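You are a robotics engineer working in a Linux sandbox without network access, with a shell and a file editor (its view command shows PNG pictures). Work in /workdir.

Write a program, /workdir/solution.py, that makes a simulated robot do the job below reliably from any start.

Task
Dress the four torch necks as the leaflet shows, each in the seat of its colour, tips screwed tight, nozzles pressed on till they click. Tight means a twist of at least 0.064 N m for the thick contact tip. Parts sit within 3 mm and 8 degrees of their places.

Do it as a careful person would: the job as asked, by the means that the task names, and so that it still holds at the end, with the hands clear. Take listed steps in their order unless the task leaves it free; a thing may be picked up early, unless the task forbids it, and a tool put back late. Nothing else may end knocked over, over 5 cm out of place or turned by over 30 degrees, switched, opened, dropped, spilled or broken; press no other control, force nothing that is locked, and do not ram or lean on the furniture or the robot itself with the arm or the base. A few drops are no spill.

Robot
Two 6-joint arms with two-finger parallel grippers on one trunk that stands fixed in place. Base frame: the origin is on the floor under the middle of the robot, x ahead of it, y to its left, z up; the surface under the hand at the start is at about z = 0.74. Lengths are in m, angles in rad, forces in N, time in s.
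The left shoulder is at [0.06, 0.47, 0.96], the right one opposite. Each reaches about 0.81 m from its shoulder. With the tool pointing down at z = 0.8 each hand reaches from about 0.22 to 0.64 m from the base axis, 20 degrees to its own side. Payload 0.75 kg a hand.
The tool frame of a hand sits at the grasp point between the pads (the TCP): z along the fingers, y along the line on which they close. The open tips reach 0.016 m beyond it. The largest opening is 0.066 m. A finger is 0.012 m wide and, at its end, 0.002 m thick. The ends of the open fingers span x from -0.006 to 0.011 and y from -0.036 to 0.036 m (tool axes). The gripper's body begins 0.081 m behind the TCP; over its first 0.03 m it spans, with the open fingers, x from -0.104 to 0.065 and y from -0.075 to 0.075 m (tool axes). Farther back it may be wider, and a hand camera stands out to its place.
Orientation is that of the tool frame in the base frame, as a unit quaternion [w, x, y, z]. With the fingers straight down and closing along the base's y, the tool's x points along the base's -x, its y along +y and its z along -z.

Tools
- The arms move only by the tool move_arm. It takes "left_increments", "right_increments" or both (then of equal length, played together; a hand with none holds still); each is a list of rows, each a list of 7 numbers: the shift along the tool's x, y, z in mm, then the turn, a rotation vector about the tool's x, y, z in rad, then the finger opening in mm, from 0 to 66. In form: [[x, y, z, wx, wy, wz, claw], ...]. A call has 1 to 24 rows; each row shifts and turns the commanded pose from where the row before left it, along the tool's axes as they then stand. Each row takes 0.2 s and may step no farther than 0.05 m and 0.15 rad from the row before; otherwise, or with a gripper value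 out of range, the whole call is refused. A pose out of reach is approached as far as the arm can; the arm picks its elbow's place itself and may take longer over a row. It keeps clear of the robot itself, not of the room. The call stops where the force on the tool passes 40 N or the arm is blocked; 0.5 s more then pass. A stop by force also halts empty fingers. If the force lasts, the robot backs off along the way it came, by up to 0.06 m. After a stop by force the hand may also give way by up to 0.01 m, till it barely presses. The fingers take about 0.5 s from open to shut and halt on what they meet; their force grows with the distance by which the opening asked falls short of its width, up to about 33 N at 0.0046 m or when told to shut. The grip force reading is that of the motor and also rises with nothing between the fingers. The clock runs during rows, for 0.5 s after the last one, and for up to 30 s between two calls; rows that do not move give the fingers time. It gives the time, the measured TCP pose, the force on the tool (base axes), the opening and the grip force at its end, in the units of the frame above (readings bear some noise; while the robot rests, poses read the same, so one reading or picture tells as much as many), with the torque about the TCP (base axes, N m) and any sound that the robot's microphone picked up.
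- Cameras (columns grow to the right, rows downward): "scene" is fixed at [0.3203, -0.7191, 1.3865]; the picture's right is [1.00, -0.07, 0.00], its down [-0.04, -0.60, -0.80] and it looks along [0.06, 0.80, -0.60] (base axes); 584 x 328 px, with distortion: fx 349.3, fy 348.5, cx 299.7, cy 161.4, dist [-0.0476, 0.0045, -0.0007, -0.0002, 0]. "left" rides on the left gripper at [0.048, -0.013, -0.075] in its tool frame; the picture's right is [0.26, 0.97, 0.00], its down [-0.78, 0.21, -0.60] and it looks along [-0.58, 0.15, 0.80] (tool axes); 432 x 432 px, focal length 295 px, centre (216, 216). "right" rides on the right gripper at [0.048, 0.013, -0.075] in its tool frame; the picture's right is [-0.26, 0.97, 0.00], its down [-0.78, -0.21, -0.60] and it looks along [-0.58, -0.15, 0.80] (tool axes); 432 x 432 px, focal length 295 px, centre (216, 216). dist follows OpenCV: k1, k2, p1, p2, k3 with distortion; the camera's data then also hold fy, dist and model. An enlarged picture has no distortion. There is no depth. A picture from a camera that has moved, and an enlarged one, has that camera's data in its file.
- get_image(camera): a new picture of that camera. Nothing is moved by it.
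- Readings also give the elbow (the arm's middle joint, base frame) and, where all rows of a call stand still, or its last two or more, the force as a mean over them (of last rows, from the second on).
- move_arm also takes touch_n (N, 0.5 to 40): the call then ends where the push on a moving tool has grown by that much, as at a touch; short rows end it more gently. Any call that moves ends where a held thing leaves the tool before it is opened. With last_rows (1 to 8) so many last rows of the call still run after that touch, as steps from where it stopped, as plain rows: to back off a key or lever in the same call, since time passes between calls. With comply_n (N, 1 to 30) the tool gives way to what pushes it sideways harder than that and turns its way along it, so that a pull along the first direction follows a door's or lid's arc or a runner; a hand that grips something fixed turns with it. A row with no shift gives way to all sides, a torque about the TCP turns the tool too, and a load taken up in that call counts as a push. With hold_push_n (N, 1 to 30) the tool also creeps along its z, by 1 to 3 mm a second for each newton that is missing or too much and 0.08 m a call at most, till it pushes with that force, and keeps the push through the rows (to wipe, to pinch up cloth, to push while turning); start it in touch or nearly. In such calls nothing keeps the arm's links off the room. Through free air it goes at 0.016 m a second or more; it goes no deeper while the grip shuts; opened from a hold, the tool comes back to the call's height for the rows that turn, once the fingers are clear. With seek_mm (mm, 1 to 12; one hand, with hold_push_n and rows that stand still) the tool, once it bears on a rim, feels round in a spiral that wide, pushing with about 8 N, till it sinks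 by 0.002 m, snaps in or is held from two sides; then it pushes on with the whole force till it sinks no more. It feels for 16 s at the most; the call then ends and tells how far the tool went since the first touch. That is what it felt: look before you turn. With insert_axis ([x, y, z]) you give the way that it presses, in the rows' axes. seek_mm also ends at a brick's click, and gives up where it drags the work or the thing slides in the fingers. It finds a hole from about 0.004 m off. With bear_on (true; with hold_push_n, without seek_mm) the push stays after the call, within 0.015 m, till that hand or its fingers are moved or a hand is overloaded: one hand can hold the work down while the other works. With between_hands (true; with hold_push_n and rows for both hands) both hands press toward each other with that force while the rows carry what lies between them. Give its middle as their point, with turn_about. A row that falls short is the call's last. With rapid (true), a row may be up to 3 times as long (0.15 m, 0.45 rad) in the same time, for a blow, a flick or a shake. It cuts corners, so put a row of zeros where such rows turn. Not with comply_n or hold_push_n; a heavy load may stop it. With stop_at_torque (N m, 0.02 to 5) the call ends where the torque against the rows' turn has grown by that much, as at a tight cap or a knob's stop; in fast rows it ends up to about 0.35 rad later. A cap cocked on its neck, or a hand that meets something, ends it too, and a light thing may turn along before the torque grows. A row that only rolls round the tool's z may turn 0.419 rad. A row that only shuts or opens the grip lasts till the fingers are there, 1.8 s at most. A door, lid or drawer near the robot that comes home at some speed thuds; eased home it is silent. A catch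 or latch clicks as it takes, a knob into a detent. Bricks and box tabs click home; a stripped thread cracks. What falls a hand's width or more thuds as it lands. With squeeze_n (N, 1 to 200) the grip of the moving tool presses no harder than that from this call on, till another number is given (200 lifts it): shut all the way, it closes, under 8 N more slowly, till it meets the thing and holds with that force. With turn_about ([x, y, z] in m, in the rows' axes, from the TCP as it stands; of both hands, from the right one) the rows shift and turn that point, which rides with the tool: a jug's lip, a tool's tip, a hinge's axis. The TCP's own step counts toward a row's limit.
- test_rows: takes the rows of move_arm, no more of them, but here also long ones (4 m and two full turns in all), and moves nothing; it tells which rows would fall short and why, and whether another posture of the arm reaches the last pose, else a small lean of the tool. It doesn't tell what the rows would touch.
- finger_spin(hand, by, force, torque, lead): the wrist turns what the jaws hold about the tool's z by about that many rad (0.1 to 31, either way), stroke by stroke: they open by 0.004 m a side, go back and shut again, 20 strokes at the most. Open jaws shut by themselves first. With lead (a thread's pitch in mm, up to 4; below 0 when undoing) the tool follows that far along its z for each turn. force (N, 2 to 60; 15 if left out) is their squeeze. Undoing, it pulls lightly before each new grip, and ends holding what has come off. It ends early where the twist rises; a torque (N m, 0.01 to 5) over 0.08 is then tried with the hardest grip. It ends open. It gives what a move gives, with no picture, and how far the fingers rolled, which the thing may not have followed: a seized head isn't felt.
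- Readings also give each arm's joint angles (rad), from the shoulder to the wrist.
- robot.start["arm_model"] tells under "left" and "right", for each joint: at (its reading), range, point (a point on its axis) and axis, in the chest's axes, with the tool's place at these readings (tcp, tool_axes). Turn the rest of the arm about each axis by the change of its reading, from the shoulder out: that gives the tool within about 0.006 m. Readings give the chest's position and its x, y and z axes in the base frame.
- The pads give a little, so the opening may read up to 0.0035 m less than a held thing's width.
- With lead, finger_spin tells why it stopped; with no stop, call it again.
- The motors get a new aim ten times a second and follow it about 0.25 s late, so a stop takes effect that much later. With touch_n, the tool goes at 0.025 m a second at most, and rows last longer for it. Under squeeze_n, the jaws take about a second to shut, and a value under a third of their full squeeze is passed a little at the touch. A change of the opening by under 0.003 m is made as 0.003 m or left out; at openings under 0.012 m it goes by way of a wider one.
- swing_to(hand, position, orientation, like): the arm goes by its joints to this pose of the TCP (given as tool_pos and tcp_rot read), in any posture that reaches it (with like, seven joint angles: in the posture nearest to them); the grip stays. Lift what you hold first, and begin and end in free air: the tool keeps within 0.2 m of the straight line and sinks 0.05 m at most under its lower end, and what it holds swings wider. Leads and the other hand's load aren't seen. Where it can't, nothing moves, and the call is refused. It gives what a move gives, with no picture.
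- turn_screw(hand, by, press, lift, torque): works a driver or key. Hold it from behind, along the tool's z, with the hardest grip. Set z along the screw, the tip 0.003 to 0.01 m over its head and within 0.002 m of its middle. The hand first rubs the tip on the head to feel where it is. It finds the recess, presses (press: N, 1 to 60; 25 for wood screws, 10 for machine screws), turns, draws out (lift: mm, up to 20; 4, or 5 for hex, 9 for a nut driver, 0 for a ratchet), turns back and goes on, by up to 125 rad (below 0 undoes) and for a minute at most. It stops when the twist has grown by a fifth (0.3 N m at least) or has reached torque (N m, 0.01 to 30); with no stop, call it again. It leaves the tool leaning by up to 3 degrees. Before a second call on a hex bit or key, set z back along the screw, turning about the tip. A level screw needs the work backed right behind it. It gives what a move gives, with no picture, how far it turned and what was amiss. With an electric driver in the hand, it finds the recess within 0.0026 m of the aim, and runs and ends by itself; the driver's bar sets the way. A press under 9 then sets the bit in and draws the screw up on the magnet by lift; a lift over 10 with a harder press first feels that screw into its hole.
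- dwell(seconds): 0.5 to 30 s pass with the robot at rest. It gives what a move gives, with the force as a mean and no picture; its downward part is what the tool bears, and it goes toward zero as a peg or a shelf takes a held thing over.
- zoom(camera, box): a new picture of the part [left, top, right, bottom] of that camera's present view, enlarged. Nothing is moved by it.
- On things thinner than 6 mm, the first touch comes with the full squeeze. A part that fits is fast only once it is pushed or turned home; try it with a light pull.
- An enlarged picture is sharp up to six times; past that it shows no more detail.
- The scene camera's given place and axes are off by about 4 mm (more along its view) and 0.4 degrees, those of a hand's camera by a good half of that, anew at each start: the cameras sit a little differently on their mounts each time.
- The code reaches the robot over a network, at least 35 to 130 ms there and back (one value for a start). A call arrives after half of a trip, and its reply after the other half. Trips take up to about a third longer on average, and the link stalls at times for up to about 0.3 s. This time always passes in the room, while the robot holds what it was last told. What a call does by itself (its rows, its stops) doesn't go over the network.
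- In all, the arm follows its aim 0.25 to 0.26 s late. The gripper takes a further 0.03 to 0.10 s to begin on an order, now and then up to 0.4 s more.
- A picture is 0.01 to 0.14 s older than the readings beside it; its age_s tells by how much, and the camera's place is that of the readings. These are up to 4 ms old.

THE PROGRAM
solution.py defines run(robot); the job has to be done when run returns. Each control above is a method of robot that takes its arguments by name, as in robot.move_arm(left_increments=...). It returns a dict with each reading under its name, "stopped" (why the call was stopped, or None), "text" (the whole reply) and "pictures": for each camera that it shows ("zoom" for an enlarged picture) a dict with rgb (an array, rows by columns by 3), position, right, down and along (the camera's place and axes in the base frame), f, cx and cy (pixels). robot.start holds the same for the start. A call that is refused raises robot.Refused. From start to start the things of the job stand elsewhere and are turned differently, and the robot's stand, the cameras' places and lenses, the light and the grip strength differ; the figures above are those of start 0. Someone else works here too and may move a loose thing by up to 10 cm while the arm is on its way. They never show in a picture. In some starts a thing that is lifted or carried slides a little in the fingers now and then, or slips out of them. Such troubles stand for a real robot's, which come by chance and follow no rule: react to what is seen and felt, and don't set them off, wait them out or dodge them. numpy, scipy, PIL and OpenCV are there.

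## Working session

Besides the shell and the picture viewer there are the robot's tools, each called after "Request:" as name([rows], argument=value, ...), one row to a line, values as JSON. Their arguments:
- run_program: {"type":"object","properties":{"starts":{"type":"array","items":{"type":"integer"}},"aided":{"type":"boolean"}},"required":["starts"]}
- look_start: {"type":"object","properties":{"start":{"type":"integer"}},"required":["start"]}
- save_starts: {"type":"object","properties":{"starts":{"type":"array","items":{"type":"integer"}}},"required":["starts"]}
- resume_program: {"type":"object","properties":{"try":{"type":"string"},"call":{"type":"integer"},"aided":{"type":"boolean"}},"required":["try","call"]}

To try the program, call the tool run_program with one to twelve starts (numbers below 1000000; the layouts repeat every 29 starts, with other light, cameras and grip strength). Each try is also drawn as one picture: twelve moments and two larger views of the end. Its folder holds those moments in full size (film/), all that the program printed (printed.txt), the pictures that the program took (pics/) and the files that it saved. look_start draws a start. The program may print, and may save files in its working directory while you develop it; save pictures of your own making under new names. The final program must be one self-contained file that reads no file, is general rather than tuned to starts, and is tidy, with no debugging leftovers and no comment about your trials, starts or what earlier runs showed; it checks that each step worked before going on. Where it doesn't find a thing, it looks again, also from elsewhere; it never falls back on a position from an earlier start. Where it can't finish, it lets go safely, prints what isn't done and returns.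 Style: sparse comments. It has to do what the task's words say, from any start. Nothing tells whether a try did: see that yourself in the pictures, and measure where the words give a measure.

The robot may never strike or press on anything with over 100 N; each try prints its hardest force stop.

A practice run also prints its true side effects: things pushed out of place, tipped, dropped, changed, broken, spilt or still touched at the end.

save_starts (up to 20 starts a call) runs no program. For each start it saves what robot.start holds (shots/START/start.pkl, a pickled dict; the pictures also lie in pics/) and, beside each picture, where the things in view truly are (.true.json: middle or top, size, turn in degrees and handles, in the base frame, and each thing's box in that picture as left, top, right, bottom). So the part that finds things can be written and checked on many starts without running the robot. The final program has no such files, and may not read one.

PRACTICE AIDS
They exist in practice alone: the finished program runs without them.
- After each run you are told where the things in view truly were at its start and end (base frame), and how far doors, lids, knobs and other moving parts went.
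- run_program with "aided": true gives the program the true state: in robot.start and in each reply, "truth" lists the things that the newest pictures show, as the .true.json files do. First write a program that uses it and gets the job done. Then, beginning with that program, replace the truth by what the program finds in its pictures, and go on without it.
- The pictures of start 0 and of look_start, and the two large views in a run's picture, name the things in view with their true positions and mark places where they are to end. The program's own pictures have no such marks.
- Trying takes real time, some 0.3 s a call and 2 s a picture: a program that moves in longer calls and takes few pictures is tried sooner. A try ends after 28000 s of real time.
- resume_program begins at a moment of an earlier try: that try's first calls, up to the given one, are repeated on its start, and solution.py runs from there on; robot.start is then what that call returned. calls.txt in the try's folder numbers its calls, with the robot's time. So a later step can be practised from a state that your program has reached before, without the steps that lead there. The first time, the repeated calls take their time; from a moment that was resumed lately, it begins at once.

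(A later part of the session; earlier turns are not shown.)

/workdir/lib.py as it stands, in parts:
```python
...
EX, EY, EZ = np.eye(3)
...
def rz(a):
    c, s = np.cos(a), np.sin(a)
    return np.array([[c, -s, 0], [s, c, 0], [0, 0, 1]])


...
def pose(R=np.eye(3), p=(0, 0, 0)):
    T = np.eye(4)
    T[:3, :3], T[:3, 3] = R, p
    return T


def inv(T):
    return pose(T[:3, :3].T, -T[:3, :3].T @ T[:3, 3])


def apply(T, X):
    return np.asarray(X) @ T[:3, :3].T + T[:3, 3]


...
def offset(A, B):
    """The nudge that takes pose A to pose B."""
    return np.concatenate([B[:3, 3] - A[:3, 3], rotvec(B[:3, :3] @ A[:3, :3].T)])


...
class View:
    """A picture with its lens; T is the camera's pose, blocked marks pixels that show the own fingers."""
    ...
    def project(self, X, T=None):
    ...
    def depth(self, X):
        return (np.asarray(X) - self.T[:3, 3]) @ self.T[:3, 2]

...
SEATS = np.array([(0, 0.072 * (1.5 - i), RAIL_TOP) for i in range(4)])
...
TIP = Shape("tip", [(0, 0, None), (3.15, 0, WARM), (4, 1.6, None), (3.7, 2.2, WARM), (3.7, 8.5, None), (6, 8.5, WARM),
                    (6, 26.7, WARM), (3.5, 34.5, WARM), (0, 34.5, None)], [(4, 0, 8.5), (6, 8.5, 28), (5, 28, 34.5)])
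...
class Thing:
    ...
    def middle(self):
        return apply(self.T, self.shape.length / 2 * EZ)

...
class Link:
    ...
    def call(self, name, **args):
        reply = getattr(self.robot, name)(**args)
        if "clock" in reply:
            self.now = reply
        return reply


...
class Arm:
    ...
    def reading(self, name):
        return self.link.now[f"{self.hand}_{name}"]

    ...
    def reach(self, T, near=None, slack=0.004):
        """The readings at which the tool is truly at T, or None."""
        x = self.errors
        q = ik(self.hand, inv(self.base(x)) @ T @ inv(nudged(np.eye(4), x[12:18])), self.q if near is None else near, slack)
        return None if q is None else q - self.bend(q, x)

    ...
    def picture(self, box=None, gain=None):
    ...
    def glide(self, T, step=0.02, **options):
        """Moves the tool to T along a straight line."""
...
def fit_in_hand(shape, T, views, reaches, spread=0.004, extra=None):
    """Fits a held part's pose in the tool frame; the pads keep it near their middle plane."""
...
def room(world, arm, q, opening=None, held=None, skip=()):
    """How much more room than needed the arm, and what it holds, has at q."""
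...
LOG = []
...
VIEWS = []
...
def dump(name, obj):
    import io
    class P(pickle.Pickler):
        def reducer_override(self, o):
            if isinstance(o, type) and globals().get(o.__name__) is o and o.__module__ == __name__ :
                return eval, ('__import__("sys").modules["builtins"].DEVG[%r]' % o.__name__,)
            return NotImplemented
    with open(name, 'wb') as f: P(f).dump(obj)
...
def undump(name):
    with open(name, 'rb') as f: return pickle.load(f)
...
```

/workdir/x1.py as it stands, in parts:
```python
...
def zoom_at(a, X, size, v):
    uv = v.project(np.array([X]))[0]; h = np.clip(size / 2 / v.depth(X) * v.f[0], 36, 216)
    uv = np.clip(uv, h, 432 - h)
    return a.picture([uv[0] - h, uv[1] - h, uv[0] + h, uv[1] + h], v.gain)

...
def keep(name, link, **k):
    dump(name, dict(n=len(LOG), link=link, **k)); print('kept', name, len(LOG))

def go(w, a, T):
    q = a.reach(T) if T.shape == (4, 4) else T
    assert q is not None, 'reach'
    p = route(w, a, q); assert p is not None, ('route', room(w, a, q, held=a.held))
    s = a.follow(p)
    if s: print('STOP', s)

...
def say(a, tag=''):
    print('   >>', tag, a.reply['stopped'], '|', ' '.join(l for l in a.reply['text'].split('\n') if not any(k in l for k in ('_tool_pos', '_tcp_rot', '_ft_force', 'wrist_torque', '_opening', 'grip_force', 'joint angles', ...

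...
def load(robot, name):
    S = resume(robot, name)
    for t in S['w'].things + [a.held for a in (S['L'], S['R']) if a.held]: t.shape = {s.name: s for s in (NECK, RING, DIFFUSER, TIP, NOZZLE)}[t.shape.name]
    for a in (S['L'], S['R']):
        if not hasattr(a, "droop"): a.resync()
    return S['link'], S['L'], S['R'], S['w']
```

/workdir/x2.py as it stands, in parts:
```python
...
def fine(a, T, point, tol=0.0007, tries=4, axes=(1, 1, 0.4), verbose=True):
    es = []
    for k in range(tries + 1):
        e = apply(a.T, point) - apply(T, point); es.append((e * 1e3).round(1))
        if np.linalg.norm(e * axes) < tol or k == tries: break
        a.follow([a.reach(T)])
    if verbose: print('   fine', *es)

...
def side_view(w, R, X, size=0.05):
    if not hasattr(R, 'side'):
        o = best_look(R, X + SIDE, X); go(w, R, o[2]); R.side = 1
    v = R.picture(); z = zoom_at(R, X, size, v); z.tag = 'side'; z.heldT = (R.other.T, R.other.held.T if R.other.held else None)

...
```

```bash
cd /workdir; cat src/bench.py src/parts.py src/plan.py src/dev.py off.py
```

```text
def fixture_costs(view):
    """Model points of the yellow tip rest and of the labels, each with a map of the distance to its colour."""
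    r, g, b = np.moveaxis(view.rgb, -1, 0)
    top = view.rgb.max(-1) + 10
    yellow = (np.minimum(r, g) - b) / top > 0.4
    label = ((b - r) / top > 0.25) | (((r - g) / top > 0.4) & ((g - b) / top < 0.12)) | ((g - np.maximum(r, b)) / top > 0.18)
    rest = [(-0.115 + x, y, TIP_REST[1, 2]) for x in (-0.01, 0.01) for y in np.linspace(-0.09, 0.09, 14)]
    labels = [c + (x, y, 0) for c in LABELS for x in (-0.003, 0.003) for y in (-0.014, 0, 0.014)]
    around = [c + (x, y, 0) for c in LABELS for x, y in ((0.018, 0.015), (0.018, -0.015), (0, 0.036))]
    out = []
    for X, mask in ((rest, yellow), (labels, label), (around, ~(label | yellow))):
        d = np.minimum(cv2.distanceTransform((~mask).astype(np.uint8), cv2.DIST_L2, 3), 12)
        d[view.blocked > 0] = 7
        out.append((np.array(X), d))
    return out


def mismatch(view, costs, R, p):
    """The mean colour distance, in pixels, for each of many moves of the fixtures."""
    total = 0
    for X, d in costs:
        uv = view.project(np.einsum("kij,nj->kni", R, X) + p[:, None])
        total = total + np.where(view.free(uv, False), view.sample(d, uv), 7).sum(1)
    return total / sum(len(X) for X, _ in costs)


def search_fixtures(view):
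    """The pose of the fixtures in the frame of the view, and the mismatch."""
    costs, best = fixture_costs(view), (None, np.inf)
    centre = view.on_plane(np.array([[view.w / 2, view.h / 2.5]]), TABLE)[0] * (1, 1, 0)
    grid = np.arange(-0.36, 0.361, 0.009)
    p = centre + np.stack(np.meshgrid(grid, grid, [0]), -1).reshape(-1, 3)
    for yaw in np.arange(-0.6, 0.61, 0.06):
        c = mismatch(view, costs, np.broadcast_to(rz(yaw), (len(p), 3, 3)), p)
        if c.min() < best[1]:
            best = pose(rz(yaw), p[c.argmin()]), c.min()
    return best


def turn_to_fixtures(view, span):
    """Turns the camera until the colours of the fixtures lie where the model has them."""
    costs, eye, w = fixture_costs(view), view.T[:3, 3], np.zeros(3)
    for span, n in ((span, 15), (span / 7, 7)):
        g = np.linspace(-span, span, n)
        W = w + np.stack(np.meshgrid(g, g, g), -1).reshape(-1, 3)
        R = Rotation.from_rotvec(W).as_matrix()
        w = W[(mismatch(view, costs, R, eye - R @ eye) + 15 * (W ** 2).sum(1)).argmin()]
    view.T = pose(rot(-w) @ view.T[:3, :3], eye)


def fit_fixtures(view, hidden, reaches, spread):
    """Fits the camera's pose to the fixtures' edges; gives the information, or None where the fit is poor."""
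    start, x = view.T, np.zeros(6)
    E = fixture_edges(start[:3, 3])
    E = E[~hidden(E[:, :3], start[:3, 3])]
    for reach in reaches:
        i, uv, n = view.find_edges(E, reach, nudged(start, x))
        if len(i) < 40:
            return None
        x, r, H = solve(lambda y: ((view.project(E[i, :3], nudged(start, y)) - uv) * n).sum(1),
                        x, spread, 0, max(0.5, reach / 3), 3)
    view.quality = (np.abs(r) < 0.7).sum(), np.mean(np.abs(r) < 0.7)
    if view.quality[0] < 60 or view.quality[1] < 0.55:
        return None
    view.T = nudged(start, x)
    return H


def lying(x, y, yaw, shape):
    """The pose of a part that lies on the table with its middle at x, y and its top end toward yaw."""
    R = rz(yaw) @ ry(np.pi / 2)
    return pose(R, np.array((x, y, TABLE + shape.radius)) - R[:, 2] * shape.length / 2)


def fit_shape(shape, sights, place, spread, reaches, extra=None):
    """Fits place(x) to the part's edges. A sight is a view, its camera's pose and a test for hidden points.

    Reaches are in mm. Gives the pose, the share of edge points found where expected, and their number.
    """
    x, share, count = np.zeros(len(spread)), 0, 0
    for reach in reaches:
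        found, T, count = [], place(x), 0
        for view, camera, hidden in sights:
            eye = camera[:3, 3]
            pixel = np.linalg.norm(apply(T, shape.length / 2 * EZ) - eye) / view.f[0]
            E = shape.edges(apply(inv(T), eye), max(0.001, 1.5 * pixel))
            if extra:
                E = np.vstack([E, extra(apply(inv(T), eye))])
            W = moved(T, E)
            seen = view.free(view.project(W[:, :3], camera), hidden is None)
            if hidden:
                seen &= ~hidden(W[:, :3], eye)
            i, uv, n = view.find_edges(W[seen], max(1.5, 1e-3 * reach / pixel), camera, False)
            found.append((view, camera, E[seen][i, :3], uv, n, max(0.6 * pixel, 2e-4, 3e-4 * reach) / pixel))
            count += seen.sum()
        if sum(len(f[2]) for f in found) < 8:
            return T, 0, count

        def residuals(y):
            P = place(y)
            return np.concatenate([((v.project(apply(P, X), c) - uv) * n).sum(1) / s for v, c, X, uv, n, s in found])
        x, r, _ = solve(residuals, x, spread, 0, 1, 3)
        share = (np.abs(r) < 1.3).sum() / count
    return place(x), share, count


def fit_on_table(shape, T, sights, reaches=(4, 2, 1, 0.5), spread=0.01):
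    """Fits a part's place and turn, with its height and lean kept."""
    middle = apply(T, shape.length / 2 * EZ)

    def place(x):
        return pose(p=middle + (x[0], x[1], 0)) @ pose(rz(x[2])) @ shifted(T, -middle)
    return fit_shape(shape, sights, place, [spread, spread, 0.5 if abs(T[2, 2]) < 0.9 else 1e-6], reaches)


def foot_edges(eye):
    """The outline of a neck's foot, a box with rounded edges."""
    E = box_outline((-0.0059, -0.0079, 0.001), (0.0059, 0.0079, 0.019), eye, WARM, (18, 22, 20))
    E = E[E[:, 2] < 0.0185]
    out = np.cross(E[:, 3:6], E[:, :3] - eye)
    E[:, 6:9] = out / np.linalg.norm(out, axis=1)[:, None] * np.sign((out * E[:, 6:9]).sum(1))[:, None]
    E[:, :3] += 0.001 * E[:, 6:9]
    return E[~behind_post(E[:, :3], eye, (0, 0), 0.0146, 0.0196, 0.027)]


def fit_in_hand(shape, T, views, reaches, spread=0.004, extra=None):
    """Fits a held part's pose in the tool frame; the pads keep it near their middle plane."""
    sights = [(v, v.arm.mount, lambda X, eye, v=v: behind_fingers(X, eye, v.opening)) for v in views]
    pivot = apply(T, np.clip(apply(inv(T), 0.008 * EZ)[2], 0, shape.length) * EZ)
    across = unit(np.cross(T[:3, 2], EY))

    def place(x):
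        R = rot(x[3] * EY) @ rot(x[4] * across) @ rot(x[5] * T[:3, 2])
        return pose(p=pivot + x[:3]) @ pose(R) @ shifted(T, -pivot)
    return fit_shape(shape, sights, place, [spread, 0.001, spread, 25 * spread, 0.04, 0.2 if extra else 1e-6], reaches, extra)


def limb_points(arm, q):
    """Points along the forearm and the wrist, in the world."""
    c = chain(arm.hand, q)
    return apply(arm.base(arm.errors), np.linspace(c[2][1], c[3][1], 7))


def room(world, arm, q, opening=None, held=None, skip=()):
    """How much more room than needed the arm, and what it holds, has at q."""
    T = arm.model(q)
    P, keep = gripper_shell(arm.hand, arm.claw / 1e3 if opening is None else opening)
    if held is not None:
        P, keep = np.vstack([P, apply(held.T, held.shape.shell)]), np.concatenate([keep, np.zeros(len(held.shape.shell))])
    return min((world.gaps(apply(T, P), skip) - keep).min(), world.gaps(limb_points(arm, q), skip, within=0.08).min() - 0.05)


def route(world, arm, goal, margin=0.015):
    """Joint vectors that lead the arm clear of everything to goal, or None."""
    start, up = arm.q, np.array([0, -1.0, 0, 0, 0, 0])
    ends = [min(margin, room(world, arm, q, held=arm.held) - 0.001) for q in (start, goal)]
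    lifts = (0, 0.1, 0.2, 0.35, 0.5)
    checked = {}

    def clear(a, b):
        key = a.tobytes() + b.tobytes()
        if key not in checked:
            checked[key] = False
            for q in between(arm.hand, a, b, 0.012, 0.09):
                p = fk(arm.hand, q)
                need = min([margin] + [e + 0.2 * np.abs(offset(fk(arm.hand, s), p) * (1, 1, 1, .1, .1, .1)).sum()
                                       for e, s in zip(ends, (start, goal))])
                if room(world, arm, q, held=arm.held) < need:
                    return False
            checked[key] = True
        return checked[key]

    for a, b in sorted(((a, b) for a in lifts for b in lifts), key=sum):
        stops = [start] + [start + a * up] * (a > 0) + [goal + b * up] * (b > 0) + [goal]
        if all(clear(p, q) for p, q in zip(stops, stops[1:])):
            return stops[1:]
    return None


import pickle, time, copy
np.set_printoptions(precision=4, suppress=True, linewidth=170)
LOG = []
_call = Link.call
def _logged(self, name, **k):
    r = _call(self, name, **k)
    LOG.append((name, k, {a: b for a, b in r.items() if a not in ('pictures',)}))
    return r
Link.call = _logged
VIEWS = []
_pic = Arm.picture
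def _picture(self, *a, **k):
    v = _pic(self, *a, **k); v.call = len(LOG); v.hand = self.hand; VIEWS.append(v); return v
Arm.picture = _picture
def _vstate(self):
    d = {k: v for k, v in self.__dict__.items() if k not in ('rgb', 'grey', 'chroma', 'warm', 'arm', 'blocked')}
    d['raw'] = np.clip(np.round(self.rgb / self.gain), 0, 255).astype(np.uint8); d['blk'] = np.packbits(self.blocked); return d
def _vset(self, d):
    self.__dict__.update(d); self.rgb = d['raw'].astype(np.float32) * d['gain']
    self.blocked = np.unpackbits(d['blk'])[:self.h * self.w].reshape(self.h, self.w)
View.__getstate__ = _vstate; View.__setstate__ = _vset
Link.__getstate__ = lambda s: {'now': {k: v for k, v in s.now.items() if k != 'pictures'}}
def plain(o):
    return o
def dump(name, obj):
    import io
    class P(pickle.Pickler):
        def reducer_override(self, o):
            if isinstance(o, type) and globals().get(o.__name__) is o and o.__module__ == __name__ :
                return eval, ('__import__("sys").modules["builtins"].DEVG[%r]' % o.__name__,)
            return NotImplemented
    with open(name, 'wb') as f: P(f).dump(obj)
import builtins; builtins.DEVG = globals()
def undump(name):
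    with open(name, 'rb') as f: return pickle.load(f)
def rep(a, T=None, tag=''):
    e = '' if T is None else 'err %s' % (offset(T, a.T) * [1e3, 1e3, 1e3, 57.3, 57.3, 57.3]).round(2)
    print(tag, a.hand[0], '#%d t %.1f' % (len(LOG), a.link.now['clock']), (a.T[:3, 3] * 1e3).round(1), e, 'F', a.reading('ft_force'), 'op', a.reading('opening'), a.reading('grip_force'))
def draw(v, E, s=1.0, col=(0, 255, 255), im=None, r=1.0):
    if im is None: im = cv2.resize(np.clip(v.rgb[..., ::-1], 0, 255).astype(np.uint8), None, fx=s, fy=s, interpolation=cv2.INTER_CUBIC)
    for p in v.project(E[:, :3]):
        if abs(p).max() < 2000: cv2.circle(im, (int((p[0] * s - .5) * 16), int((p[1] * s - .5) * 16)), int(16 * r), col, -1, cv2.LINE_AA, 4)
    return im
import numpy as np,cv2,pickle,sys
exec(open('/workdir/lib.py').read())
from mont import mont
def facing(v,X,half,hz,res):
    """rectify onto the vertical plane through X that faces the camera"""
    d=X-v.T[:3,3]; U=unit(np.cross(d,EZ))
    us=np.arange(-half,half,res); zs=np.arange(hz[1],hz[0],-res)
    P=X*(1,1,0)+us[None,:,None]*U+zs[:,None,None]*EZ
    im=np.clip(v.sample(v.rgb,v.project(P),cv2.BORDER_CONSTANT),0,255).astype('u1')[...,::-1].copy()
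    for t in np.arange(-np.floor(half/.002),half/.002)*.002:
        k=int(round((t+half)/res)); big=round(t*1000)%10==0; cv2.line(im,(k,0),(k,12 if big else 6),(0,255,255))
        if big: cv2.putText(im,'%d'%round(t*1000),(k-8,24),0,0.35,(0,255,255))
    for t in np.arange(np.ceil(hz[0]/.002),hz[1]/.002)*.002:
        k=int(round((hz[1]-t)/res)); big=round(t*1000)%10==0; cv2.line(im,(0,k),(12 if big else 6,k),(0,255,255))
        if big: cv2.putText(im,'%d'%round(t*1000),(13,k+3),0,0.35,(0,255,255))
    return im
def img(v,s=1): return draw(v,np.zeros((0,10)),s)
def flat(v,X,yaw,hu,hv,res):
    U=rz(yaw)[:,0]; V=rz(yaw)[:,1]
    us=np.arange(-hu,hu,res); vs=np.arange(hv,-hv,-res)
    P=X+us[None,:,None]*U+vs[:,None,None]*V
    im=np.clip(v.sample(v.rgb,v.project(P),cv2.BORDER_CONSTANT),0,255).astype('u1')[...,::-1].copy()
    for t in np.arange(-np.floor(hu/.001),hu/.001)*.001:
        k=int(round((t+hu)/res)); big=round(t*1000)%5==0; cv2.line(im,(k,0),(k,12 if big else 6),(0,255,255))
        if big: cv2.putText(im,'%d'%round(t*1000),(k-8,24),0,0.35,(0,255,255))
    for t in np.arange(-np.floor(hv/.001),hv/.001)*.001:
        k=int(round((hv-t)/res)); big=round(t*1000)%5==0; cv2.line(im,(0,k),(12 if big else 6,k),(0,255,255))
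        if big: cv2.putText(im,'%d'%round(t*1000),(13,k+3),0,0.35,(0,255,255))
    return im
```

```bash
cd /workdir; cat x1.py x2.py e13.py; cat t11.py
```

```text
def hidden0(X, eye):
    h = behind_box(X, eye, *RAIL)
    for x in (-0.165, -0.095, -0.025, 0.045):
        h |= behind_post(X, eye, (x, 0.245), 0.015, 0.76, 0.88)
    return h

def look_pose(a, eye, target, spin):
    """tool pose whose camera is at eye and has the target between the fingertips"""
    m = a.mount; d = unit(m[:3, :3] @ [0, -0.3, 1])
    w = unit(np.subtract(target, eye)); ax = np.cross(d, w)
    R = rot(w * spin) @ rot(unit(ax) * np.arccos(d @ w))
    return pose(R, np.array(eye) - R @ m[:3, 3])

def best_look(a, eye, target, spin=None):
    out = []
    for s in np.arange(0, 6.28, 0.15):
        T = look_pose(a, eye, target, s); q = a.reach(T, slack=0.01)
        if q is None or q[4] < 0.3 or abs(q[5]) > 2.7 or abs(q[3]) > 2.5: continue
        low = apply(T, [(0, 0, .016), (-.104, 0, -.081), (.065, 0, -.081), (0, .075, -.081), (0, -.075, -.081)])[:, 2].min()
        out.append(((abs(q[5] - spin) if spin is not None else -low * 30 + 0.1 * abs(q[5])), low, q))
    return min(out, key=lambda o: o[0]) if out else None

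def hop(a, q):
    up = np.array([0, -1, 0, 0, 0, 0.]); q0 = a.q
    def lift(q):
        d = 0
        while fk(a.hand, q + d * up)[2, 3] < 0.95: d += 0.03
        return q + d * up
    s = a.follow([lift(q0), lift(q), q], rest=2)
    if s: print('STOP', s)

def startup(robot):
    link = Link(robot); arms = [Arm(link, h) for h in HANDS]
    for a, s in zip(arms, (1, -1)):
        a.park = a.reach(pose(aim(0, 0), (0.28, 0.47 * s, 1.05)))
    hop(arms[1], arms[1].park)
    origin = None
    for a, s in zip(arms, (1, -1)):
        hop(a, a.reach(pose(aim(-0.5 * s, 0.0), (0.36, 0.1 * s, 1.06))))
        v1 = a.picture(); a.grip(0.032); v2 = a.picture(); a.grip(0.066)
        print('mount', a.fit_mount([v1, v2]), offset(a.given_mount, a.mount) * 1e3)
        v1.T = a.model(v1.q) @ a.mount
        F, c = search_fixtures(v1); print('found', F[:3, 3], rotvec(F[:3, :3]), c)
        a.origin = inv(F); v1.T = a.origin @ v1.T
        def sight(v, span):
            T0 = v.T
            if span: turn_to_fixtures(v, span)
            H = fit_fixtures(v, hidden0, (10, 6, 4, 2, 2), [0.02] * 3 + [0.2] * 3)
            print(' sight', getattr(v, 'quality', None), (offset(T0, v.T) * 1e3).round(1), H is not None)
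            if H is not None: a.calibrate(v.q, v.T, H)
        sight(v1, 0.1)
        plan = [((-0.20, 0.10, 1.06), (-0.06, 0.03), 1.3), ((-0.12, 0.20, 1.05), (-0.04, 0.05), -1.5), ((-0.02, 0.12, 1.03), (-0.05, 0.0), 0.3),
                ((-0.22, -0.05, 0.97), (-0.04, 0.0), 0), ((-0.2, 0.17, 0.99), (-0.03, 0.02), 2.4), ((-0.13, 0.0, 0.99), (-0.04, 0.0), -0.5),
                ((-0.25, 0.05, 0.96), (0, 0.02), -2.4), ((-0.15, 0.08, 0.93), (-0.02, 0.02), 0), ((-0.05, 0.22, 1.0), (-0.05, 0.04), 0)]
        for k, (eye, tg, spin) in enumerate(plan):
            o = best_look(a, np.multiply(eye, (1, s, 1)), (tg[0], tg[1] * s, 0.76), spin)
            if o is None or o[1] < 0.8: print('skip', o); continue
            hop(a, o[2]); sight(a.picture(), 0.1 if k < 3 else 0.03)
        print('errors', (a.errors * 1e3).round(1), link.now['clock'])
        hop(a, a.park)
    return link, arms

def zoom_at(a, X, size, v):
    uv = v.project(np.array([X]))[0]; h = np.clip(size / 2 / v.depth(X) * v.f[0], 36, 216)
    uv = np.clip(uv, h, 432 - h)
    return a.picture([uv[0] - h, uv[1] - h, uv[0] + h, uv[1] + h], v.gain)

def truth_of(robot):
    tr = robot.start['truth']; off = [np.array(t['centre']) for t in tr if t['name'].startswith('red')][0] - (0.045, 0.245, 0.811)
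    return [(t['name'], np.array(t['centre']) - off, t['yaw']) for t in tr]

def truth_world(tr):
    w = World()
    for n, c, yaw in tr:
        if 'neck' in n: w.things.append(Thing(NECK, pose(p=(c[0], c[1], 0.7433)), n.split()[0]))
        elif 'ring' in n: w.things.append(Thing(RING, pose(p=(c[0], c[1], TABLE))))
        elif 'diff' in n: w.things.append(Thing(DIFFUSER, pose(p=(c[0], c[1], TABLE))))
        else:
            sh = TIP if 'tip' in n else NOZZLE; w.things.append(Thing(sh, lying(c[0], c[1], np.radians(yaw), sh)))
    return w

def resume(robot, name):
    S = undump(name); S['link'].robot = robot; S['link'].now = robot.start
    LOG.extend([None] * S['n']); return S

def keep(name, link, **k):
    dump(name, dict(n=len(LOG), link=link, **k)); print('kept', name, len(LOG))

def go(w, a, T):
    q = a.reach(T) if T.shape == (4, 4) else T
    assert q is not None, 'reach'
    p = route(w, a, q); assert p is not None, ('route', room(w, a, q, held=a.held))
    s = a.follow(p)
    if s: print('STOP', s)

def settle(a, T, tol=0.0006, tries=6, verbose=False):
    for k in range(tries):
        e = offset(a.T, T)
        if verbose: print('   settle', k, (e * [1e3, 1e3, 1e3, 57.3, 57.3, 57.3]).round(2))
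        if np.linalg.norm(e[:3]) < tol and np.linalg.norm(e[3:]) < 0.02: return k
        a.follow([a.reach(T)])
    return tries

def say(a, tag=''):
    print('   >>', tag, a.reply['stopped'], '|', ' '.join(l for l in a.reply['text'].split('\n') if not any(k in l for k in ('_tool_pos', '_tcp_rot', '_ft_force', 'wrist_torque', '_opening', 'grip_force', 'joint angles', '_elbow', 'chest', 'clock:', 'joints allow', 'mean force')))[:400])

def push(a, axis, force, rows=5, **k):
    ax = a.T[:3, :3].T @ axis
    return a.send([a.cmd] * rows, hold_push_n=force, insert_axis=ax.tolist(), **k)

def yaw_fit(a, v, z):
    T0 = a.held.T
    T, sh, n = fit_in_hand(NECK, T0, [v], (4, 2, 1, 0.5)); best = None
    for yaw in range(0, 180, 6):
        Ty = T @ pose(rz(np.radians(yaw))); E = moved(Ty, foot_edges(apply(inv(Ty), a.mount[:3, 3])))
        i, uv, nn = z.find_edges(E, 5, a.mount, False)
        r = ((z.project(E[i, :3], a.mount) - uv) * nn).sum(1); sc = np.exp(-r ** 2 / 18).sum() / len(E)
        if best is None or sc > best[0]: best = sc, Ty
    T, sh2, n = fit_in_hand(NECK, best[1], [v, z], (1.5, 0.8, 0.5, 0.4), 0.001, foot_edges)
    W = a.T @ T; print('yaw fit', sh, best[0], sh2, np.degrees(np.arctan2(W[1, 0], W[0, 0])), (offset(T0, T) * 1e3)[:5])
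    a.held.T = T

def jac(hand,q):
    c=chain(hand,q); p=c[-1][1]; ax=[c[j][0][:,k] for j,k in enumerate((2,1,1,2,1,2))]
    return np.array([np.r_[np.cross(a,p-c[j][1]),a] for j,a in enumerate(ax)]).T

def load(robot, name):
    S = resume(robot, name)
    for t in S['w'].things + [a.held for a in (S['L'], S['R']) if a.held]: t.shape = {s.name: s for s in (NECK, RING, DIFFUSER, TIP, NOZZLE)}[t.shape.name]
    for a in (S['L'], S['R']):
        if not hasattr(a, "droop"): a.resync()
    return S['link'], S['L'], S['R'], S['w']

def grasp_pose(tilt, height, pad, flip=0):
    R = aim(0, np.radians(tilt), flip * np.pi)
    return pose(R, height * EZ - R @ (pad[0], 0, pad[1]))

def upright_grasp(tilt, lowest, pad=(0.005, 0.012)):
    t = np.radians(tilt)
    return grasp_pose(tilt, lowest + (0.016 - pad[1]) * np.cos(t) + (0.011 - pad[0]) * np.sin(t), pad)

def lying_grasp(tilt, height, below, x=0.003):
    t = np.radians(90 - tilt); edge = (x + 0.002) if t > 0 else (0.011 - x)
    return grasp_pose(tilt, height, (x, 0.016 - (below - edge * abs(np.sin(t))) / np.cos(t)))

def ease(a, q):
    return min(abs(q[4]) / 0.5, (q[2] - 0.35) / 0.4, (q - Q_LOW).min() / 0.4, (Q_HIGH - q).min() / 0.4, 1)

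def best(w, a, P, G, turns, opening, skip, lifts=((0, 0), (0.02, 0), (0.045, 0))):
    out = []
    for t in turns:
        T = P @ pose(rz(t)) @ G; sc = []
        for back, up in lifts:
            q = a.reach(shifted(T, up * EZ - back * T[:3, 2]), np.array([0, .3, 1.5, 0, .6, 0]), 0.008)
            if q is None: break
            r = room(w, a, q, opening, skip=skip); sc.append((r, ease(a, q)))
            if r < 0: break
        else:
            r, e = np.min(sc, 0); out.append((min(r, 0.006) / 0.006 + e - 0.1 * abs(q[3]) - 0.05 * abs(q[5]), t, T))
    return max(out, key=lambda o: o[0]) if out else None

def fine(a, T, point, tol=0.0007, tries=4, axes=(1, 1, 0.4), verbose=True):
    es = []
    for k in range(tries + 1):
        e = apply(a.T, point) - apply(T, point); es.append((e * 1e3).round(1))
        if np.linalg.norm(e * axes) < tol or k == tries: break
        a.follow([a.reach(T)])
    if verbose: print('   fine', *es)

def sight_of(w, a, v, skip=()):
    def hidden(X, eye):
        A = inv(a.model(v.q)); P, e = apply(A, X), apply(A, eye)
        h = w.hidden(X, eye, skip) | behind_fingers(P, e, v.opening)
        if a.held is not None:
            B = inv(a.held.T)
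            for r, z0, z1 in a.held.shape.posts: h |= behind_post(apply(B, P), apply(B, e), (0, 0), r + 0.0007, z0, z1)
        return h
    return v, v.T, hidden

def fit_neck(w, a, nk, views):
    T0 = pose(p=nk.T[:3, 3])
    T, sh, n = fit_shape(NECK, [sight_of(w, a, v, [t for t in w.things if t is nk]) for v in views] , lambda x: nudged(T0, np.r_[x, 0]), [.0008, .0008, .0008, .015, .015], (3, 1.5, 0.8, 0.5))
    print('   neck', round(sh, 2), n, 'base', ((T[:3, 3] - T0[:3, 3]) * 1e3).round(2), 'top', ((apply(T, .134 * EZ) - apply(T0, .134 * EZ)) * 1e3).round(2))
    return T

def pick(w, a, t, G, turns, name):
    op = 2 * t.shape.radius + 0.014
    o = best(w, a, t.T, G, turns, op, [t]); assert o, 'no pick'
    a.grip(op); T = o[2]; go(w, a, shifted(T, -0.04 * T[:3, 2]))
    v = a.picture(); T1, sh, n = fit_on_table(t.shape, t.T, [sight_of(w, a, v, [t])]); print(name, 'seen', round(sh, 2), n, (offset(t.T, T1) * 1e3).round(1)); t.T = T1
    T = t.T @ pose(rz(o[1])) @ G
    a.glide(shifted(T, -0.008 * T[:3, 2])); a.glide(T); fine(a, T, (0, 0, 0.012), 0.0013, 2, (1, 1, 1)); rep(a, T)
    a.grip(0); rep(a, T, 'gripped'); say(a)
    w.things.remove(t); a.held = t; t.T = inv(T) @ t.T
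    a.glide(shifted(a.T, 0.04 * EZ)); v = a.picture(); look_held(a, [v]); return v

def look_held(a, views, reaches=(4, 2, 1, .5)):
    T, sh, n = fit_in_hand(a.held.shape, a.held.T, views, reaches); print('   held', round(sh, 2), n, (offset(a.held.T, T) * 1e3).round(1), 'op', a.reading('opening')); a.held.T = T

SIDE = np.array((-0.1, -0.12, 0.0))
def side_view(w, R, X, size=0.05):
    if not hasattr(R, 'side'):
        o = best_look(R, X + SIDE, X); go(w, R, o[2]); R.side = 1
    v = R.picture(); z = zoom_at(R, X, size, v); z.tag = 'side'; z.heldT = (R.other.T, R.other.held.T if R.other.held else None)

def put(w, a, nk, hs, R, name, forces=(0, 3)):
    t = a.held; G = inv(t.T); seatT = pose(p=nk.T[:3, 3])
    o = best(w, a, shifted(seatT, hs[-1] * EZ), G, np.arange(0, 6.28, 0.1), a.reading('opening') + 0.014, [nk], ((0, 0), (0, 0.03), (0, hs[0] - hs[-1] + 0.02), (0.04, 0))); assert o, 'no place'
    at = lambda h: nk.T @ pose(rz(o[1]), h * EZ) @ inv(t.T)
    def where(tag):
        W = inv(nk.T) @ a.T @ t.T; print(name, tag, 't %.0f #%d' % (a.link.now['clock'], len(LOG)), (W[:3, 3] * 1e3).round(1), 'tilt', np.degrees(W[:2, 2]).round(1), 'F', a.reading('ft_force'), a.reading('opening')); return W[2, 3]
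    go(w, a, at(hs[0] + 0.02)); a.glide(at(hs[0] + 0.006)); where('over')
    v = a.picture(); z = zoom_at(a, apply(nk.T, 0.134 * EZ), 0.05, v); look_held(a, [v, z], (2, 1, .5)); nk.T = fit_neck(w, a, nk, [v, z])
    a.glide(at(hs[0])); fine(a, at(hs[0]), t.T[:3, 3]); where('hover'); side_view(w, R, apply(nk.T, 0.134 * EZ))
    for h in hs[1:]:
        for f in forces:
            a.glide(at(h), force=-f * EZ, point=t.T[:3, 3]); say(a)
            if where('to %g f %g' % (h, f)) < h + 0.001: break
    return at, where

def release(w, a, nk):
    t = a.held; a.glide(a.T, force=0 * EZ); t.T = a.T @ t.T; a.held = None
    a.grip(a.reading('opening') + 0.014); a.glide(shifted(a.T, -0.045 * a.T[:3, 2])); w.things.append(t); a.picture()
def arc(w, a, nk, G, h, op, skip, br=0.6):
    turns = np.arange(-np.pi, np.pi, 0.05); ok = []
    for t in turns:
        q = a.reach(nk.T @ pose(rz(t), h * EZ) @ G, np.array([0, .3, 1.5, 0, 10 * br, 0]), 0.008)
        ok.append(q is not None and q[4] * br > 0 and room(w, a, q, op, skip=skip) > 0.003)
    return turns[np.array(ok)]

SIDE = np.array((-0.03, -0.2, 0.02))
def run(robot):
    link, L, R, w = load(robot, '/workdir/runs/017_start0/s2.pkl'); R.other = L
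    nk = [t for t in w.things if t.colour == 'blue'][0]
    near = lambda sh, p: min([t for t in w.things if t.shape is sh], key=lambda t: np.linalg.norm(t.middle[:2] - p))
    stack = [t for t in w.things if np.linalg.norm(t.middle[:2] - nk.middle[:2]) < 0.01]
    try:
        go(w, R, R.park); del R.side
        t = near(TIP, (-0.234, -0.043))
        G = lying_grasp(80, 0.019, 0.0045)
        ts = [x for x in np.arange(0, 6.28, np.pi / 2) if (t.T @ pose(rz(x)) @ G)[2, 2] < -0.5]
        v = pick(w, L, t, G, ts, 'tip'); zoom_at(L, apply(L.T @ t.T, 0.015 * EZ), 0.05, v)
        keep('s3.pkl', link, L=L, R=R, w=w)
        G = inv(t.T); ts = arc(w, L, nk, G, 0.133, 0.03, stack, -0.6); print('arc', np.degrees(ts[[0, -1]]).round(), len(ts))
        az = min(ts.max() - 0.1, 0.2)
        at = lambda h, az: nk.T @ pose(rz(az), h * EZ) @ inv(t.T)
        def where(tag):
            W = inv(nk.T) @ L.T @ t.T; print(tag, 't %.0f #%d' % (link.now['clock'], len(LOG)), (W[:3, 3] * 1e3).round(1), 'tilt', np.degrees(W[:2, 2]).round(1), 'F', L.reading('ft_force'), L.reading('wrist_torque'), L.reading('opening')); return W[2, 3]
        go(w, L, L.reach(at(0.16, az), np.array([0, .3, 1.5, 0, -6, 0]))); print(np.degrees(L.q).round()); L.glide(at(0.141, az)); where('over')
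        v = L.picture(); z = zoom_at(L, apply(nk.T, 0.14 * EZ), 0.06, v); look_held(L, [v, z], (2, 1, .5)); nk.T = fit_neck(w, L, nk, [v, z])
        L.glide(at(0.137, az)); fine(L, at(0.137, az), t.T[:3, 3]); where('hover'); side_view(w, R, apply(nk.T, 0.14 * EZ))
        keep('s4.pkl', link, L=L, R=R, w=w, az=az)
        for f in (0, 2, 4):
            L.glide(at(0.131, az), force=-f * EZ, point=t.T[:3, 3]); say(L); h = where('down %g' % f); side_view(w, R, apply(nk.T, 0.14 * EZ))
        keep('s5.pkl', link, L=L, R=R, w=w, az=az)
        a0 = az
        for k in range(3):
            a1 = max(ts.min() + 0.1, az - 0.7); q = L.q; qs = []
            for x in np.linspace(az, a1, 7)[1:]: q = L.reach(at(h, x), q); qs.append(q)
            L.follow(qs, force=-2.5 * EZ, point=t.T[:3, 3]); say(L); h = where('turned %.2f' % a1); az = a1; side_view(w, R, apply(nk.T, 0.14 * EZ))
        keep('s6.pkl', link, L=L, R=R, w=w, az=az)
        L.glide(at(h, az), force=0 * EZ); L.grip(0.026); where('open'); side_view(w, R, apply(nk.T, 0.14 * EZ)); L.picture()
    finally:
        dump('views.pkl', VIEWS)
exec(open('off.py').read())
V=undump(sys.argv[1]); ims=[]
sel=[int(x) for x in sys.argv[3:]] or range(len(V))
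for i in sel:
    v=V[i]; im=cv2.resize(img(v),(300,300),interpolation=cv2.INTER_AREA); cv2.putText(im,'%d #%d %s'%(i,v.call,v.hand[0]),(3,14),0,0.5,(0,255,255),1); ims.append(im)
cv2.imwrite('v/a.png',mont(ims,int(sys.argv[2])))
```

View /workdir/start0/pics/000_scene.png

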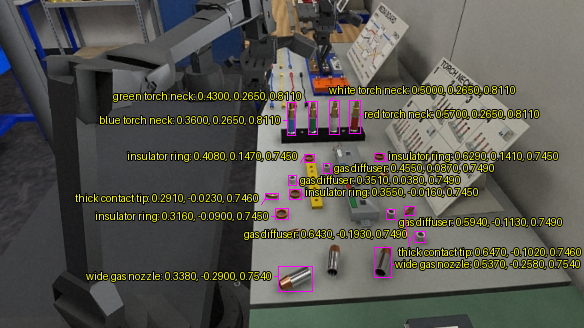

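```bash
cd /workdir; cat > e14.py <<'EOF'
def arc(w, a, nk, G, h, op, skip, br=0.6):
    turns = np.arange(-np.pi, np.pi, 0.05); ok = []
    for t in turns:
        q = a.reach(nk.T @ pose(rz(t), h * EZ) @ G, np.array([0, .3, 1.5, 0, 10 * br, 0]), 0.008)
        ok.append(q is not None and q[4] * br > 0 and room(w, a, q, op, skip=skip) > 0.003)
    return turns[np.array(ok)]

def scene_zoom(link, a, X, size):
    v = View(link.call("get_image", camera="scene")["pictures"]["scene"]); v.T = a.origin @ v.T
    uv = v.project(np.array([X]))[0]; h = max(size / 2 / v.depth(X) * v.f[0], 10)
    z = View(link.call("zoom", camera="scene", box=[float(b) for b in (uv[0] - h, uv[1] - h, uv[0] + h, uv[1] + h)])["pictures"]["zoom"], gain=v.gain)
    z.T = a.origin @ z.T; z.call = len(LOG); z.hand = 'scene'; VIEWS.append(z); print('scene zoom', z.w, z.h, z.f)

SIDE = np.array((-0.03, -0.2, 0.02))
def run(robot):
    link, L, R, w = load(robot, '/workdir/runs/020_start0/s3.pkl'); R.other = L; LOG[:] = [None] * 245
    nk = [t for t in w.things if t.colour == 'blue'][0]
    print(nk.T); nk.T = pose(p=SEATS[1] - 0.0197 * EZ)
    stack = [t for t in w.things if np.linalg.norm(t.middle[:2] - nk.middle[:2]) < 0.01]
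    t = L.held
    try:
        G = inv(t.T); ts = arc(w, L, nk, G, 0.133, 0.03, stack, -0.6); print('arc', np.degrees(ts[[0, -1]]).round(), len(ts))
        az = min(ts.max() - 0.1, 0.2)
        at = lambda h, az: nk.T @ pose(rz(az), h * EZ) @ inv(t.T)
        def where(tag):
            W = inv(nk.T) @ L.T @ t.T; print(tag, 't %.0f #%d' % (link.now['clock'], len(LOG)), (W[:3, 3] * 1e3).round(1), 'tilt', np.degrees(W[:2, 2]).round(1), 'F', L.reading('ft_force'), L.reading('wrist_torque'), L.reading('opening')); return W[2, 3]
        go(w, L, L.reach(at(0.16, az), np.array([0, .3, 1.5, 0, -6, 0]))); print(np.degrees(L.q).round()); L.glide(at(0.141, az)); where('over')
        v = L.picture(); z = zoom_at(L, apply(nk.T, 0.14 * EZ), 0.06, v)
        T, sh, n = fit_in_hand(TIP, t.T, [z], (2, 1, .5), 0.0012); print('held', sh, n, offset(t.T, T) * 1e3); t.T = T
        L.glide(at(0.137, az)); fine(L, at(0.137, az), t.T[:3, 3]); where('hover'); side_view(w, R, apply(nk.T, 0.14 * EZ))
        zoom_at(L, apply(nk.T, 0.14 * EZ), 0.05, L.picture()); scene_zoom(link, L, apply(nk.T, 0.14 * EZ), 0.08)
        keep('s4.pkl', link, L=L, R=R, w=w, az=az)
        for f in (0, 3):
            L.glide(at(0.131, az), force=-f * EZ, point=t.T[:3, 3]); say(L); h = where('down %g' % f); side_view(w, R, apply(nk.T, 0.14 * EZ))
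        zoom_at(L, apply(nk.T, 0.14 * EZ), 0.05, L.picture()); scene_zoom(link, L, apply(nk.T, 0.14 * EZ), 0.08)
        keep('s5.pkl', link, L=L, R=R, w=w, az=az)
    finally:
        dump('views.pkl', VIEWS)
EOF
./mk x1.py x2.py e14.py
```

```text
(no output)
```

Request:
resume_program(try="020_start0", call=245)

```text
start 0: the program ran to its end; ended at 354 s after 24 calls; force stops 0; side effects: tn tip1 is still touched; picture: runs/021_start0/film.png
truly, at the start (base frame, m): white torch neck middle [0.5, 0.265, 0.811], turned -70.0 degrees; insulator ring middle [0.629, 0.141, 0.745], turned 88.0 degrees; gas diffuser middle [0.594, -0.113, 0.749], turned -132.0 degrees; blue torch neck middle [0.36, 0.265, 0.811], turned -125.0 degrees; insulator ring middle [0.316, -0.09, 0.745], turned -31.0 degrees; gas diffuser middle [0.351, 0.038, 0.749], turned -39.0 degrees; red torch neck middle [0.57, 0.265, 0.811], turned -30.0 degrees; insulator ring middle [0.355, -0.016, 0.745], turned -119.0 degrees; gas diffuser middle [0.455, 0.087, 0.749], turned -87.0 degrees; green torch neck middle [0.43, 0.265, 0.811], turned -90.0 degrees; insulator ring middle [0.408, 0.147, 0.745], turned -70.0 degrees; gas diffuser middle [0.643, -0.193, 0.749], turned 53.0 degrees; thick contact tip middle [0.647, -0.102, 0.746], turned -142.0 degrees; wide gas nozzle middle [0.537, -0.258, 0.754], turned -117.0 degrees; thick contact tip middle [0.291, -0.023, 0.746], turned -13.0 degrees; wide gas nozzle middle [0.338, -0.29, 0.754], turned 27.0 degrees
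truly, at the end (base frame, m): white torch neck middle [0.5, 0.265, 0.811], turned -70.0 degrees; gas diffuser middle [0.594, -0.113, 0.749], turned -132.0 degrees; blue torch neck middle [0.526, 0.058, 0.82], turned -90.0 degrees; insulator ring middle [0.316, -0.09, 0.745], turned -31.0 degrees; gas diffuser middle [0.351, 0.038, 0.749], turned -39.0 degrees; red torch neck middle [0.57, 0.265, 0.811], turned -30.0 degrees; insulator ring middle [0.355, -0.016, 0.745], turned -119.0 degrees; gas diffuser middle [0.527, 0.06, 0.874], turned -88.0 degrees; green torch neck middle [0.43, 0.265, 0.811], turned -90.0 degrees; insulator ring middle [0.527, 0.059, 0.843], turned -28.0 degrees; gas diffuser middle [0.643, -0.193, 0.749], turned 53.0 degrees; thick contact tip middle [0.647, -0.102, 0.746], turned -142.0 degrees; wide gas nozzle middle [0.537, -0.258, 0.754], turned -117.0 degrees; thick contact tip middle [0.528, 0.061, 0.9], turned -123.0 degrees; wide gas nozzle middle [0.338, -0.29, 0.754], turned 27.0 degrees; wide gas nozzle middle [0.427, -0.247, 0.754], turned -103.0 degrees
[[ 1.      0.     -0.0089  0.0012]
 [ 0.      1.      0.0016  0.0356]
 [ 0.0089 -0.0016  1.      0.7515]
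 [ 0.      0.      0.      1.    ]]
arc [-111.   29.] 50
[-60.  47.  70. -93. -67.  60.]
over t 343 #248 [  0.5  -0.1 143.7] tilt [-0.1 -0.1] F [-3.7, 6.1, 1.9] [0.03, 0.06, 0.03] 0.0106
held 0.8604651162790697 43 [ 0.0441  0.0656  0.0758 -0.4676  1.9658  2.0033]
   fine [ 0.1  1.  -0.6] [ 0.4  0.4 -0.5]
hover t 345 #252 [  0.4   0.4 136.5] tilt [-0.   0.1] F [-2.6, 5.3, 1.7] [0.04, 0.04, 0.04] 0.0106
scene zoom 584 327 [3876. 3876.]
kept s4.pkl 259
   >>  stopped in row 2 (left hand): the held thing left the tool; the commanded pose is now the measured one | stopped in row 2 (left hand): the held thing left the tool; the commanded pose is now the measured one
down 0 t 352 #260 [ -4.6  -5.1 132.1] tilt [-0.2 -0.1] F [-1.0, 1.9, 0.8] [-0.03, -0.1, 0.05] 0.0
   >>  None | 
down 3 t 353 #263 [ -2.1  -1.6 128.9] tilt [0.7 0.4] F [-0.3, -0.1, 1.0] [0.05, -0.07, 0.01] 0.0
scene zoom 584 327 [3876. 3876.]
kept s5.pkl 269
```

```bash
cd /workdir; python t11.py runs/021_start0/views.pkl 5; tail -25 runs/021_start0/calls.txt | cut -c1-220
```

```text
245 335.3 s zoom
246 340.9 s move_arm
247 341.8 s move_arm
248 342.8 s move_arm
249 342.8 s get_image
250 342.9 s zoom
251 343.8 s move_arm
252 344.8 s move_arm
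253 350.2 s move_arm
254 350.2 s get_image
255 350.3 s zoom
256 350.4 s get_image
257 350.4 s zoom
258 350.5 s get_image
259 350.6 s zoom
260 352.2 s move_arm
261 352.3 s get_image
262 352.4 s zoom
263 353.3 s move_arm
264 353.4 s get_image
265 353.4 s zoom
266 353.5 s get_image
267 353.5 s zoom
268 353.6 s get_image
269 353.7 s zoom
```

View /workdir/v/a.png

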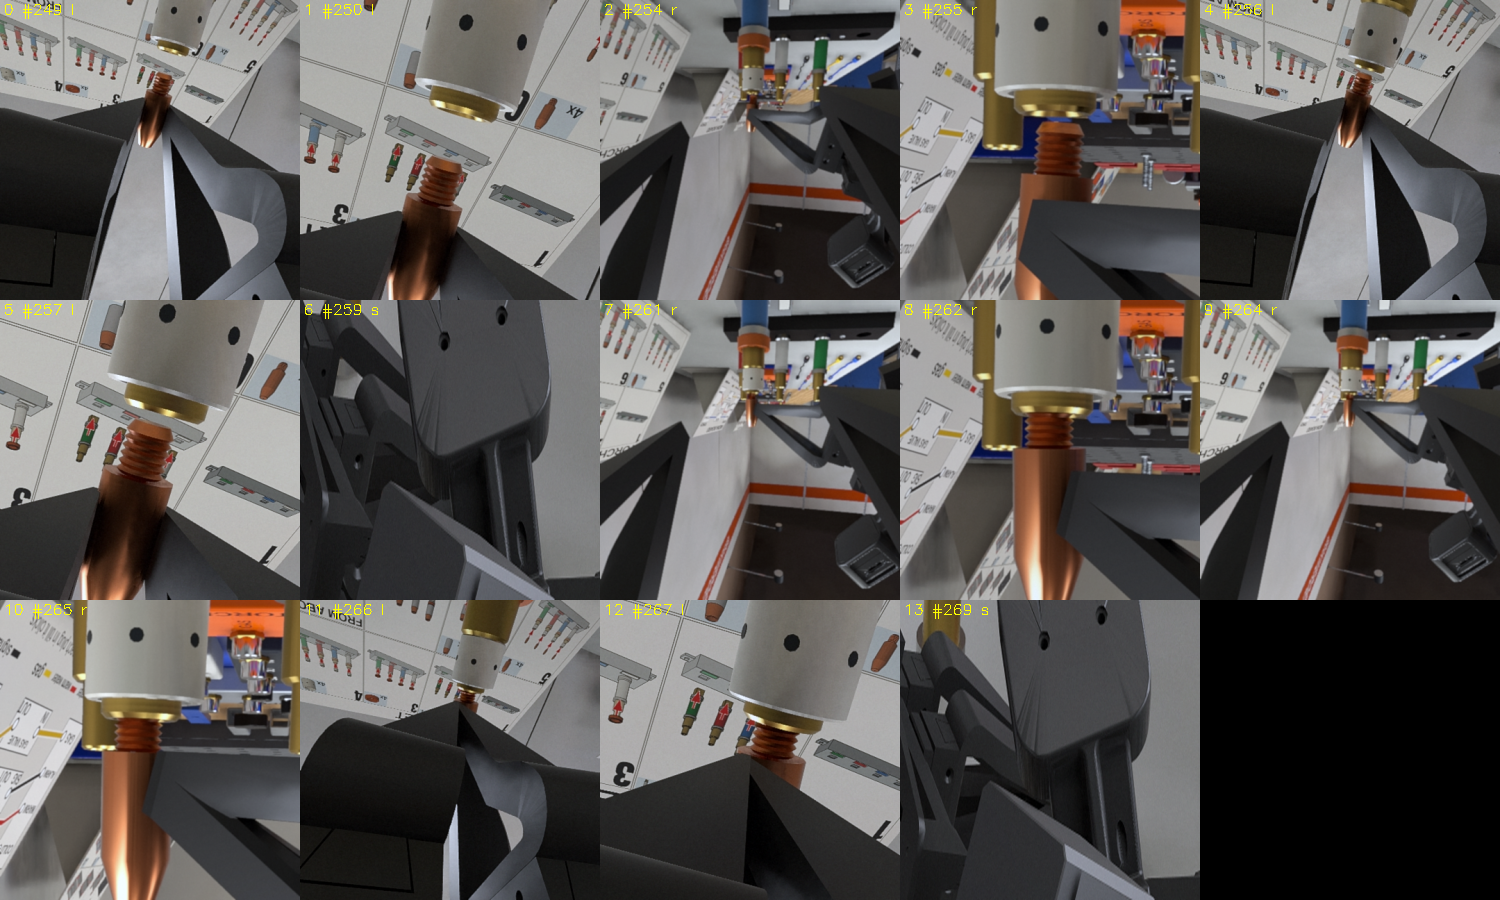

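```bash
cd /workdir; python - <<'EOF'
s=open('e14.py').read()
s=s[:s.index('def run(robot)')]
open('x3.py','w').write(s)
EOF
cat > e15.py <<'EOF'
def run(robot):
    link, L, R, w = load(robot, '/workdir/runs/021_start0/s4.pkl'); R.other = L; az = undump('/workdir/runs/021_start0/s4.pkl')['az']
    nk = [t for t in w.things if t.colour == 'blue'][0]
    t = L.held; print(t.T, az); print(L.T)
    try:
        at = lambda h, az: nk.T @ pose(rz(az), h * EZ) @ inv(t.T)
        def where(tag):
            W = inv(nk.T) @ L.T @ t.T; print(tag, 't %.0f #%d' % (link.now['clock'], len(LOG)), (W[:3, 3] * 1e3).round(1), 'tilt', np.degrees(W[:2, 2]).round(1), 'F', L.reading('ft_force'), L.reading('wrist_torque'), L.reading('opening'), L.reading('grip_force'), np.degrees(L.cmd - L.q).round(2)); return W[2, 3]
        where('start')
        for h in (0.135, 0.134, 0.133, 0.132, 0.131, 0.130):
            L.glide(at(h, az), force=0 * EZ, point=t.T[:3, 3]); say(L); where('down %g' % h); side_view(w, R, apply(nk.T, 0.14 * EZ))
            if L.reply['stopped']: break
    finally:
        dump('views.pkl', VIEWS)
EOF
./mk x1.py x2.py x3.py e15.py
```

```text
(no output)
```

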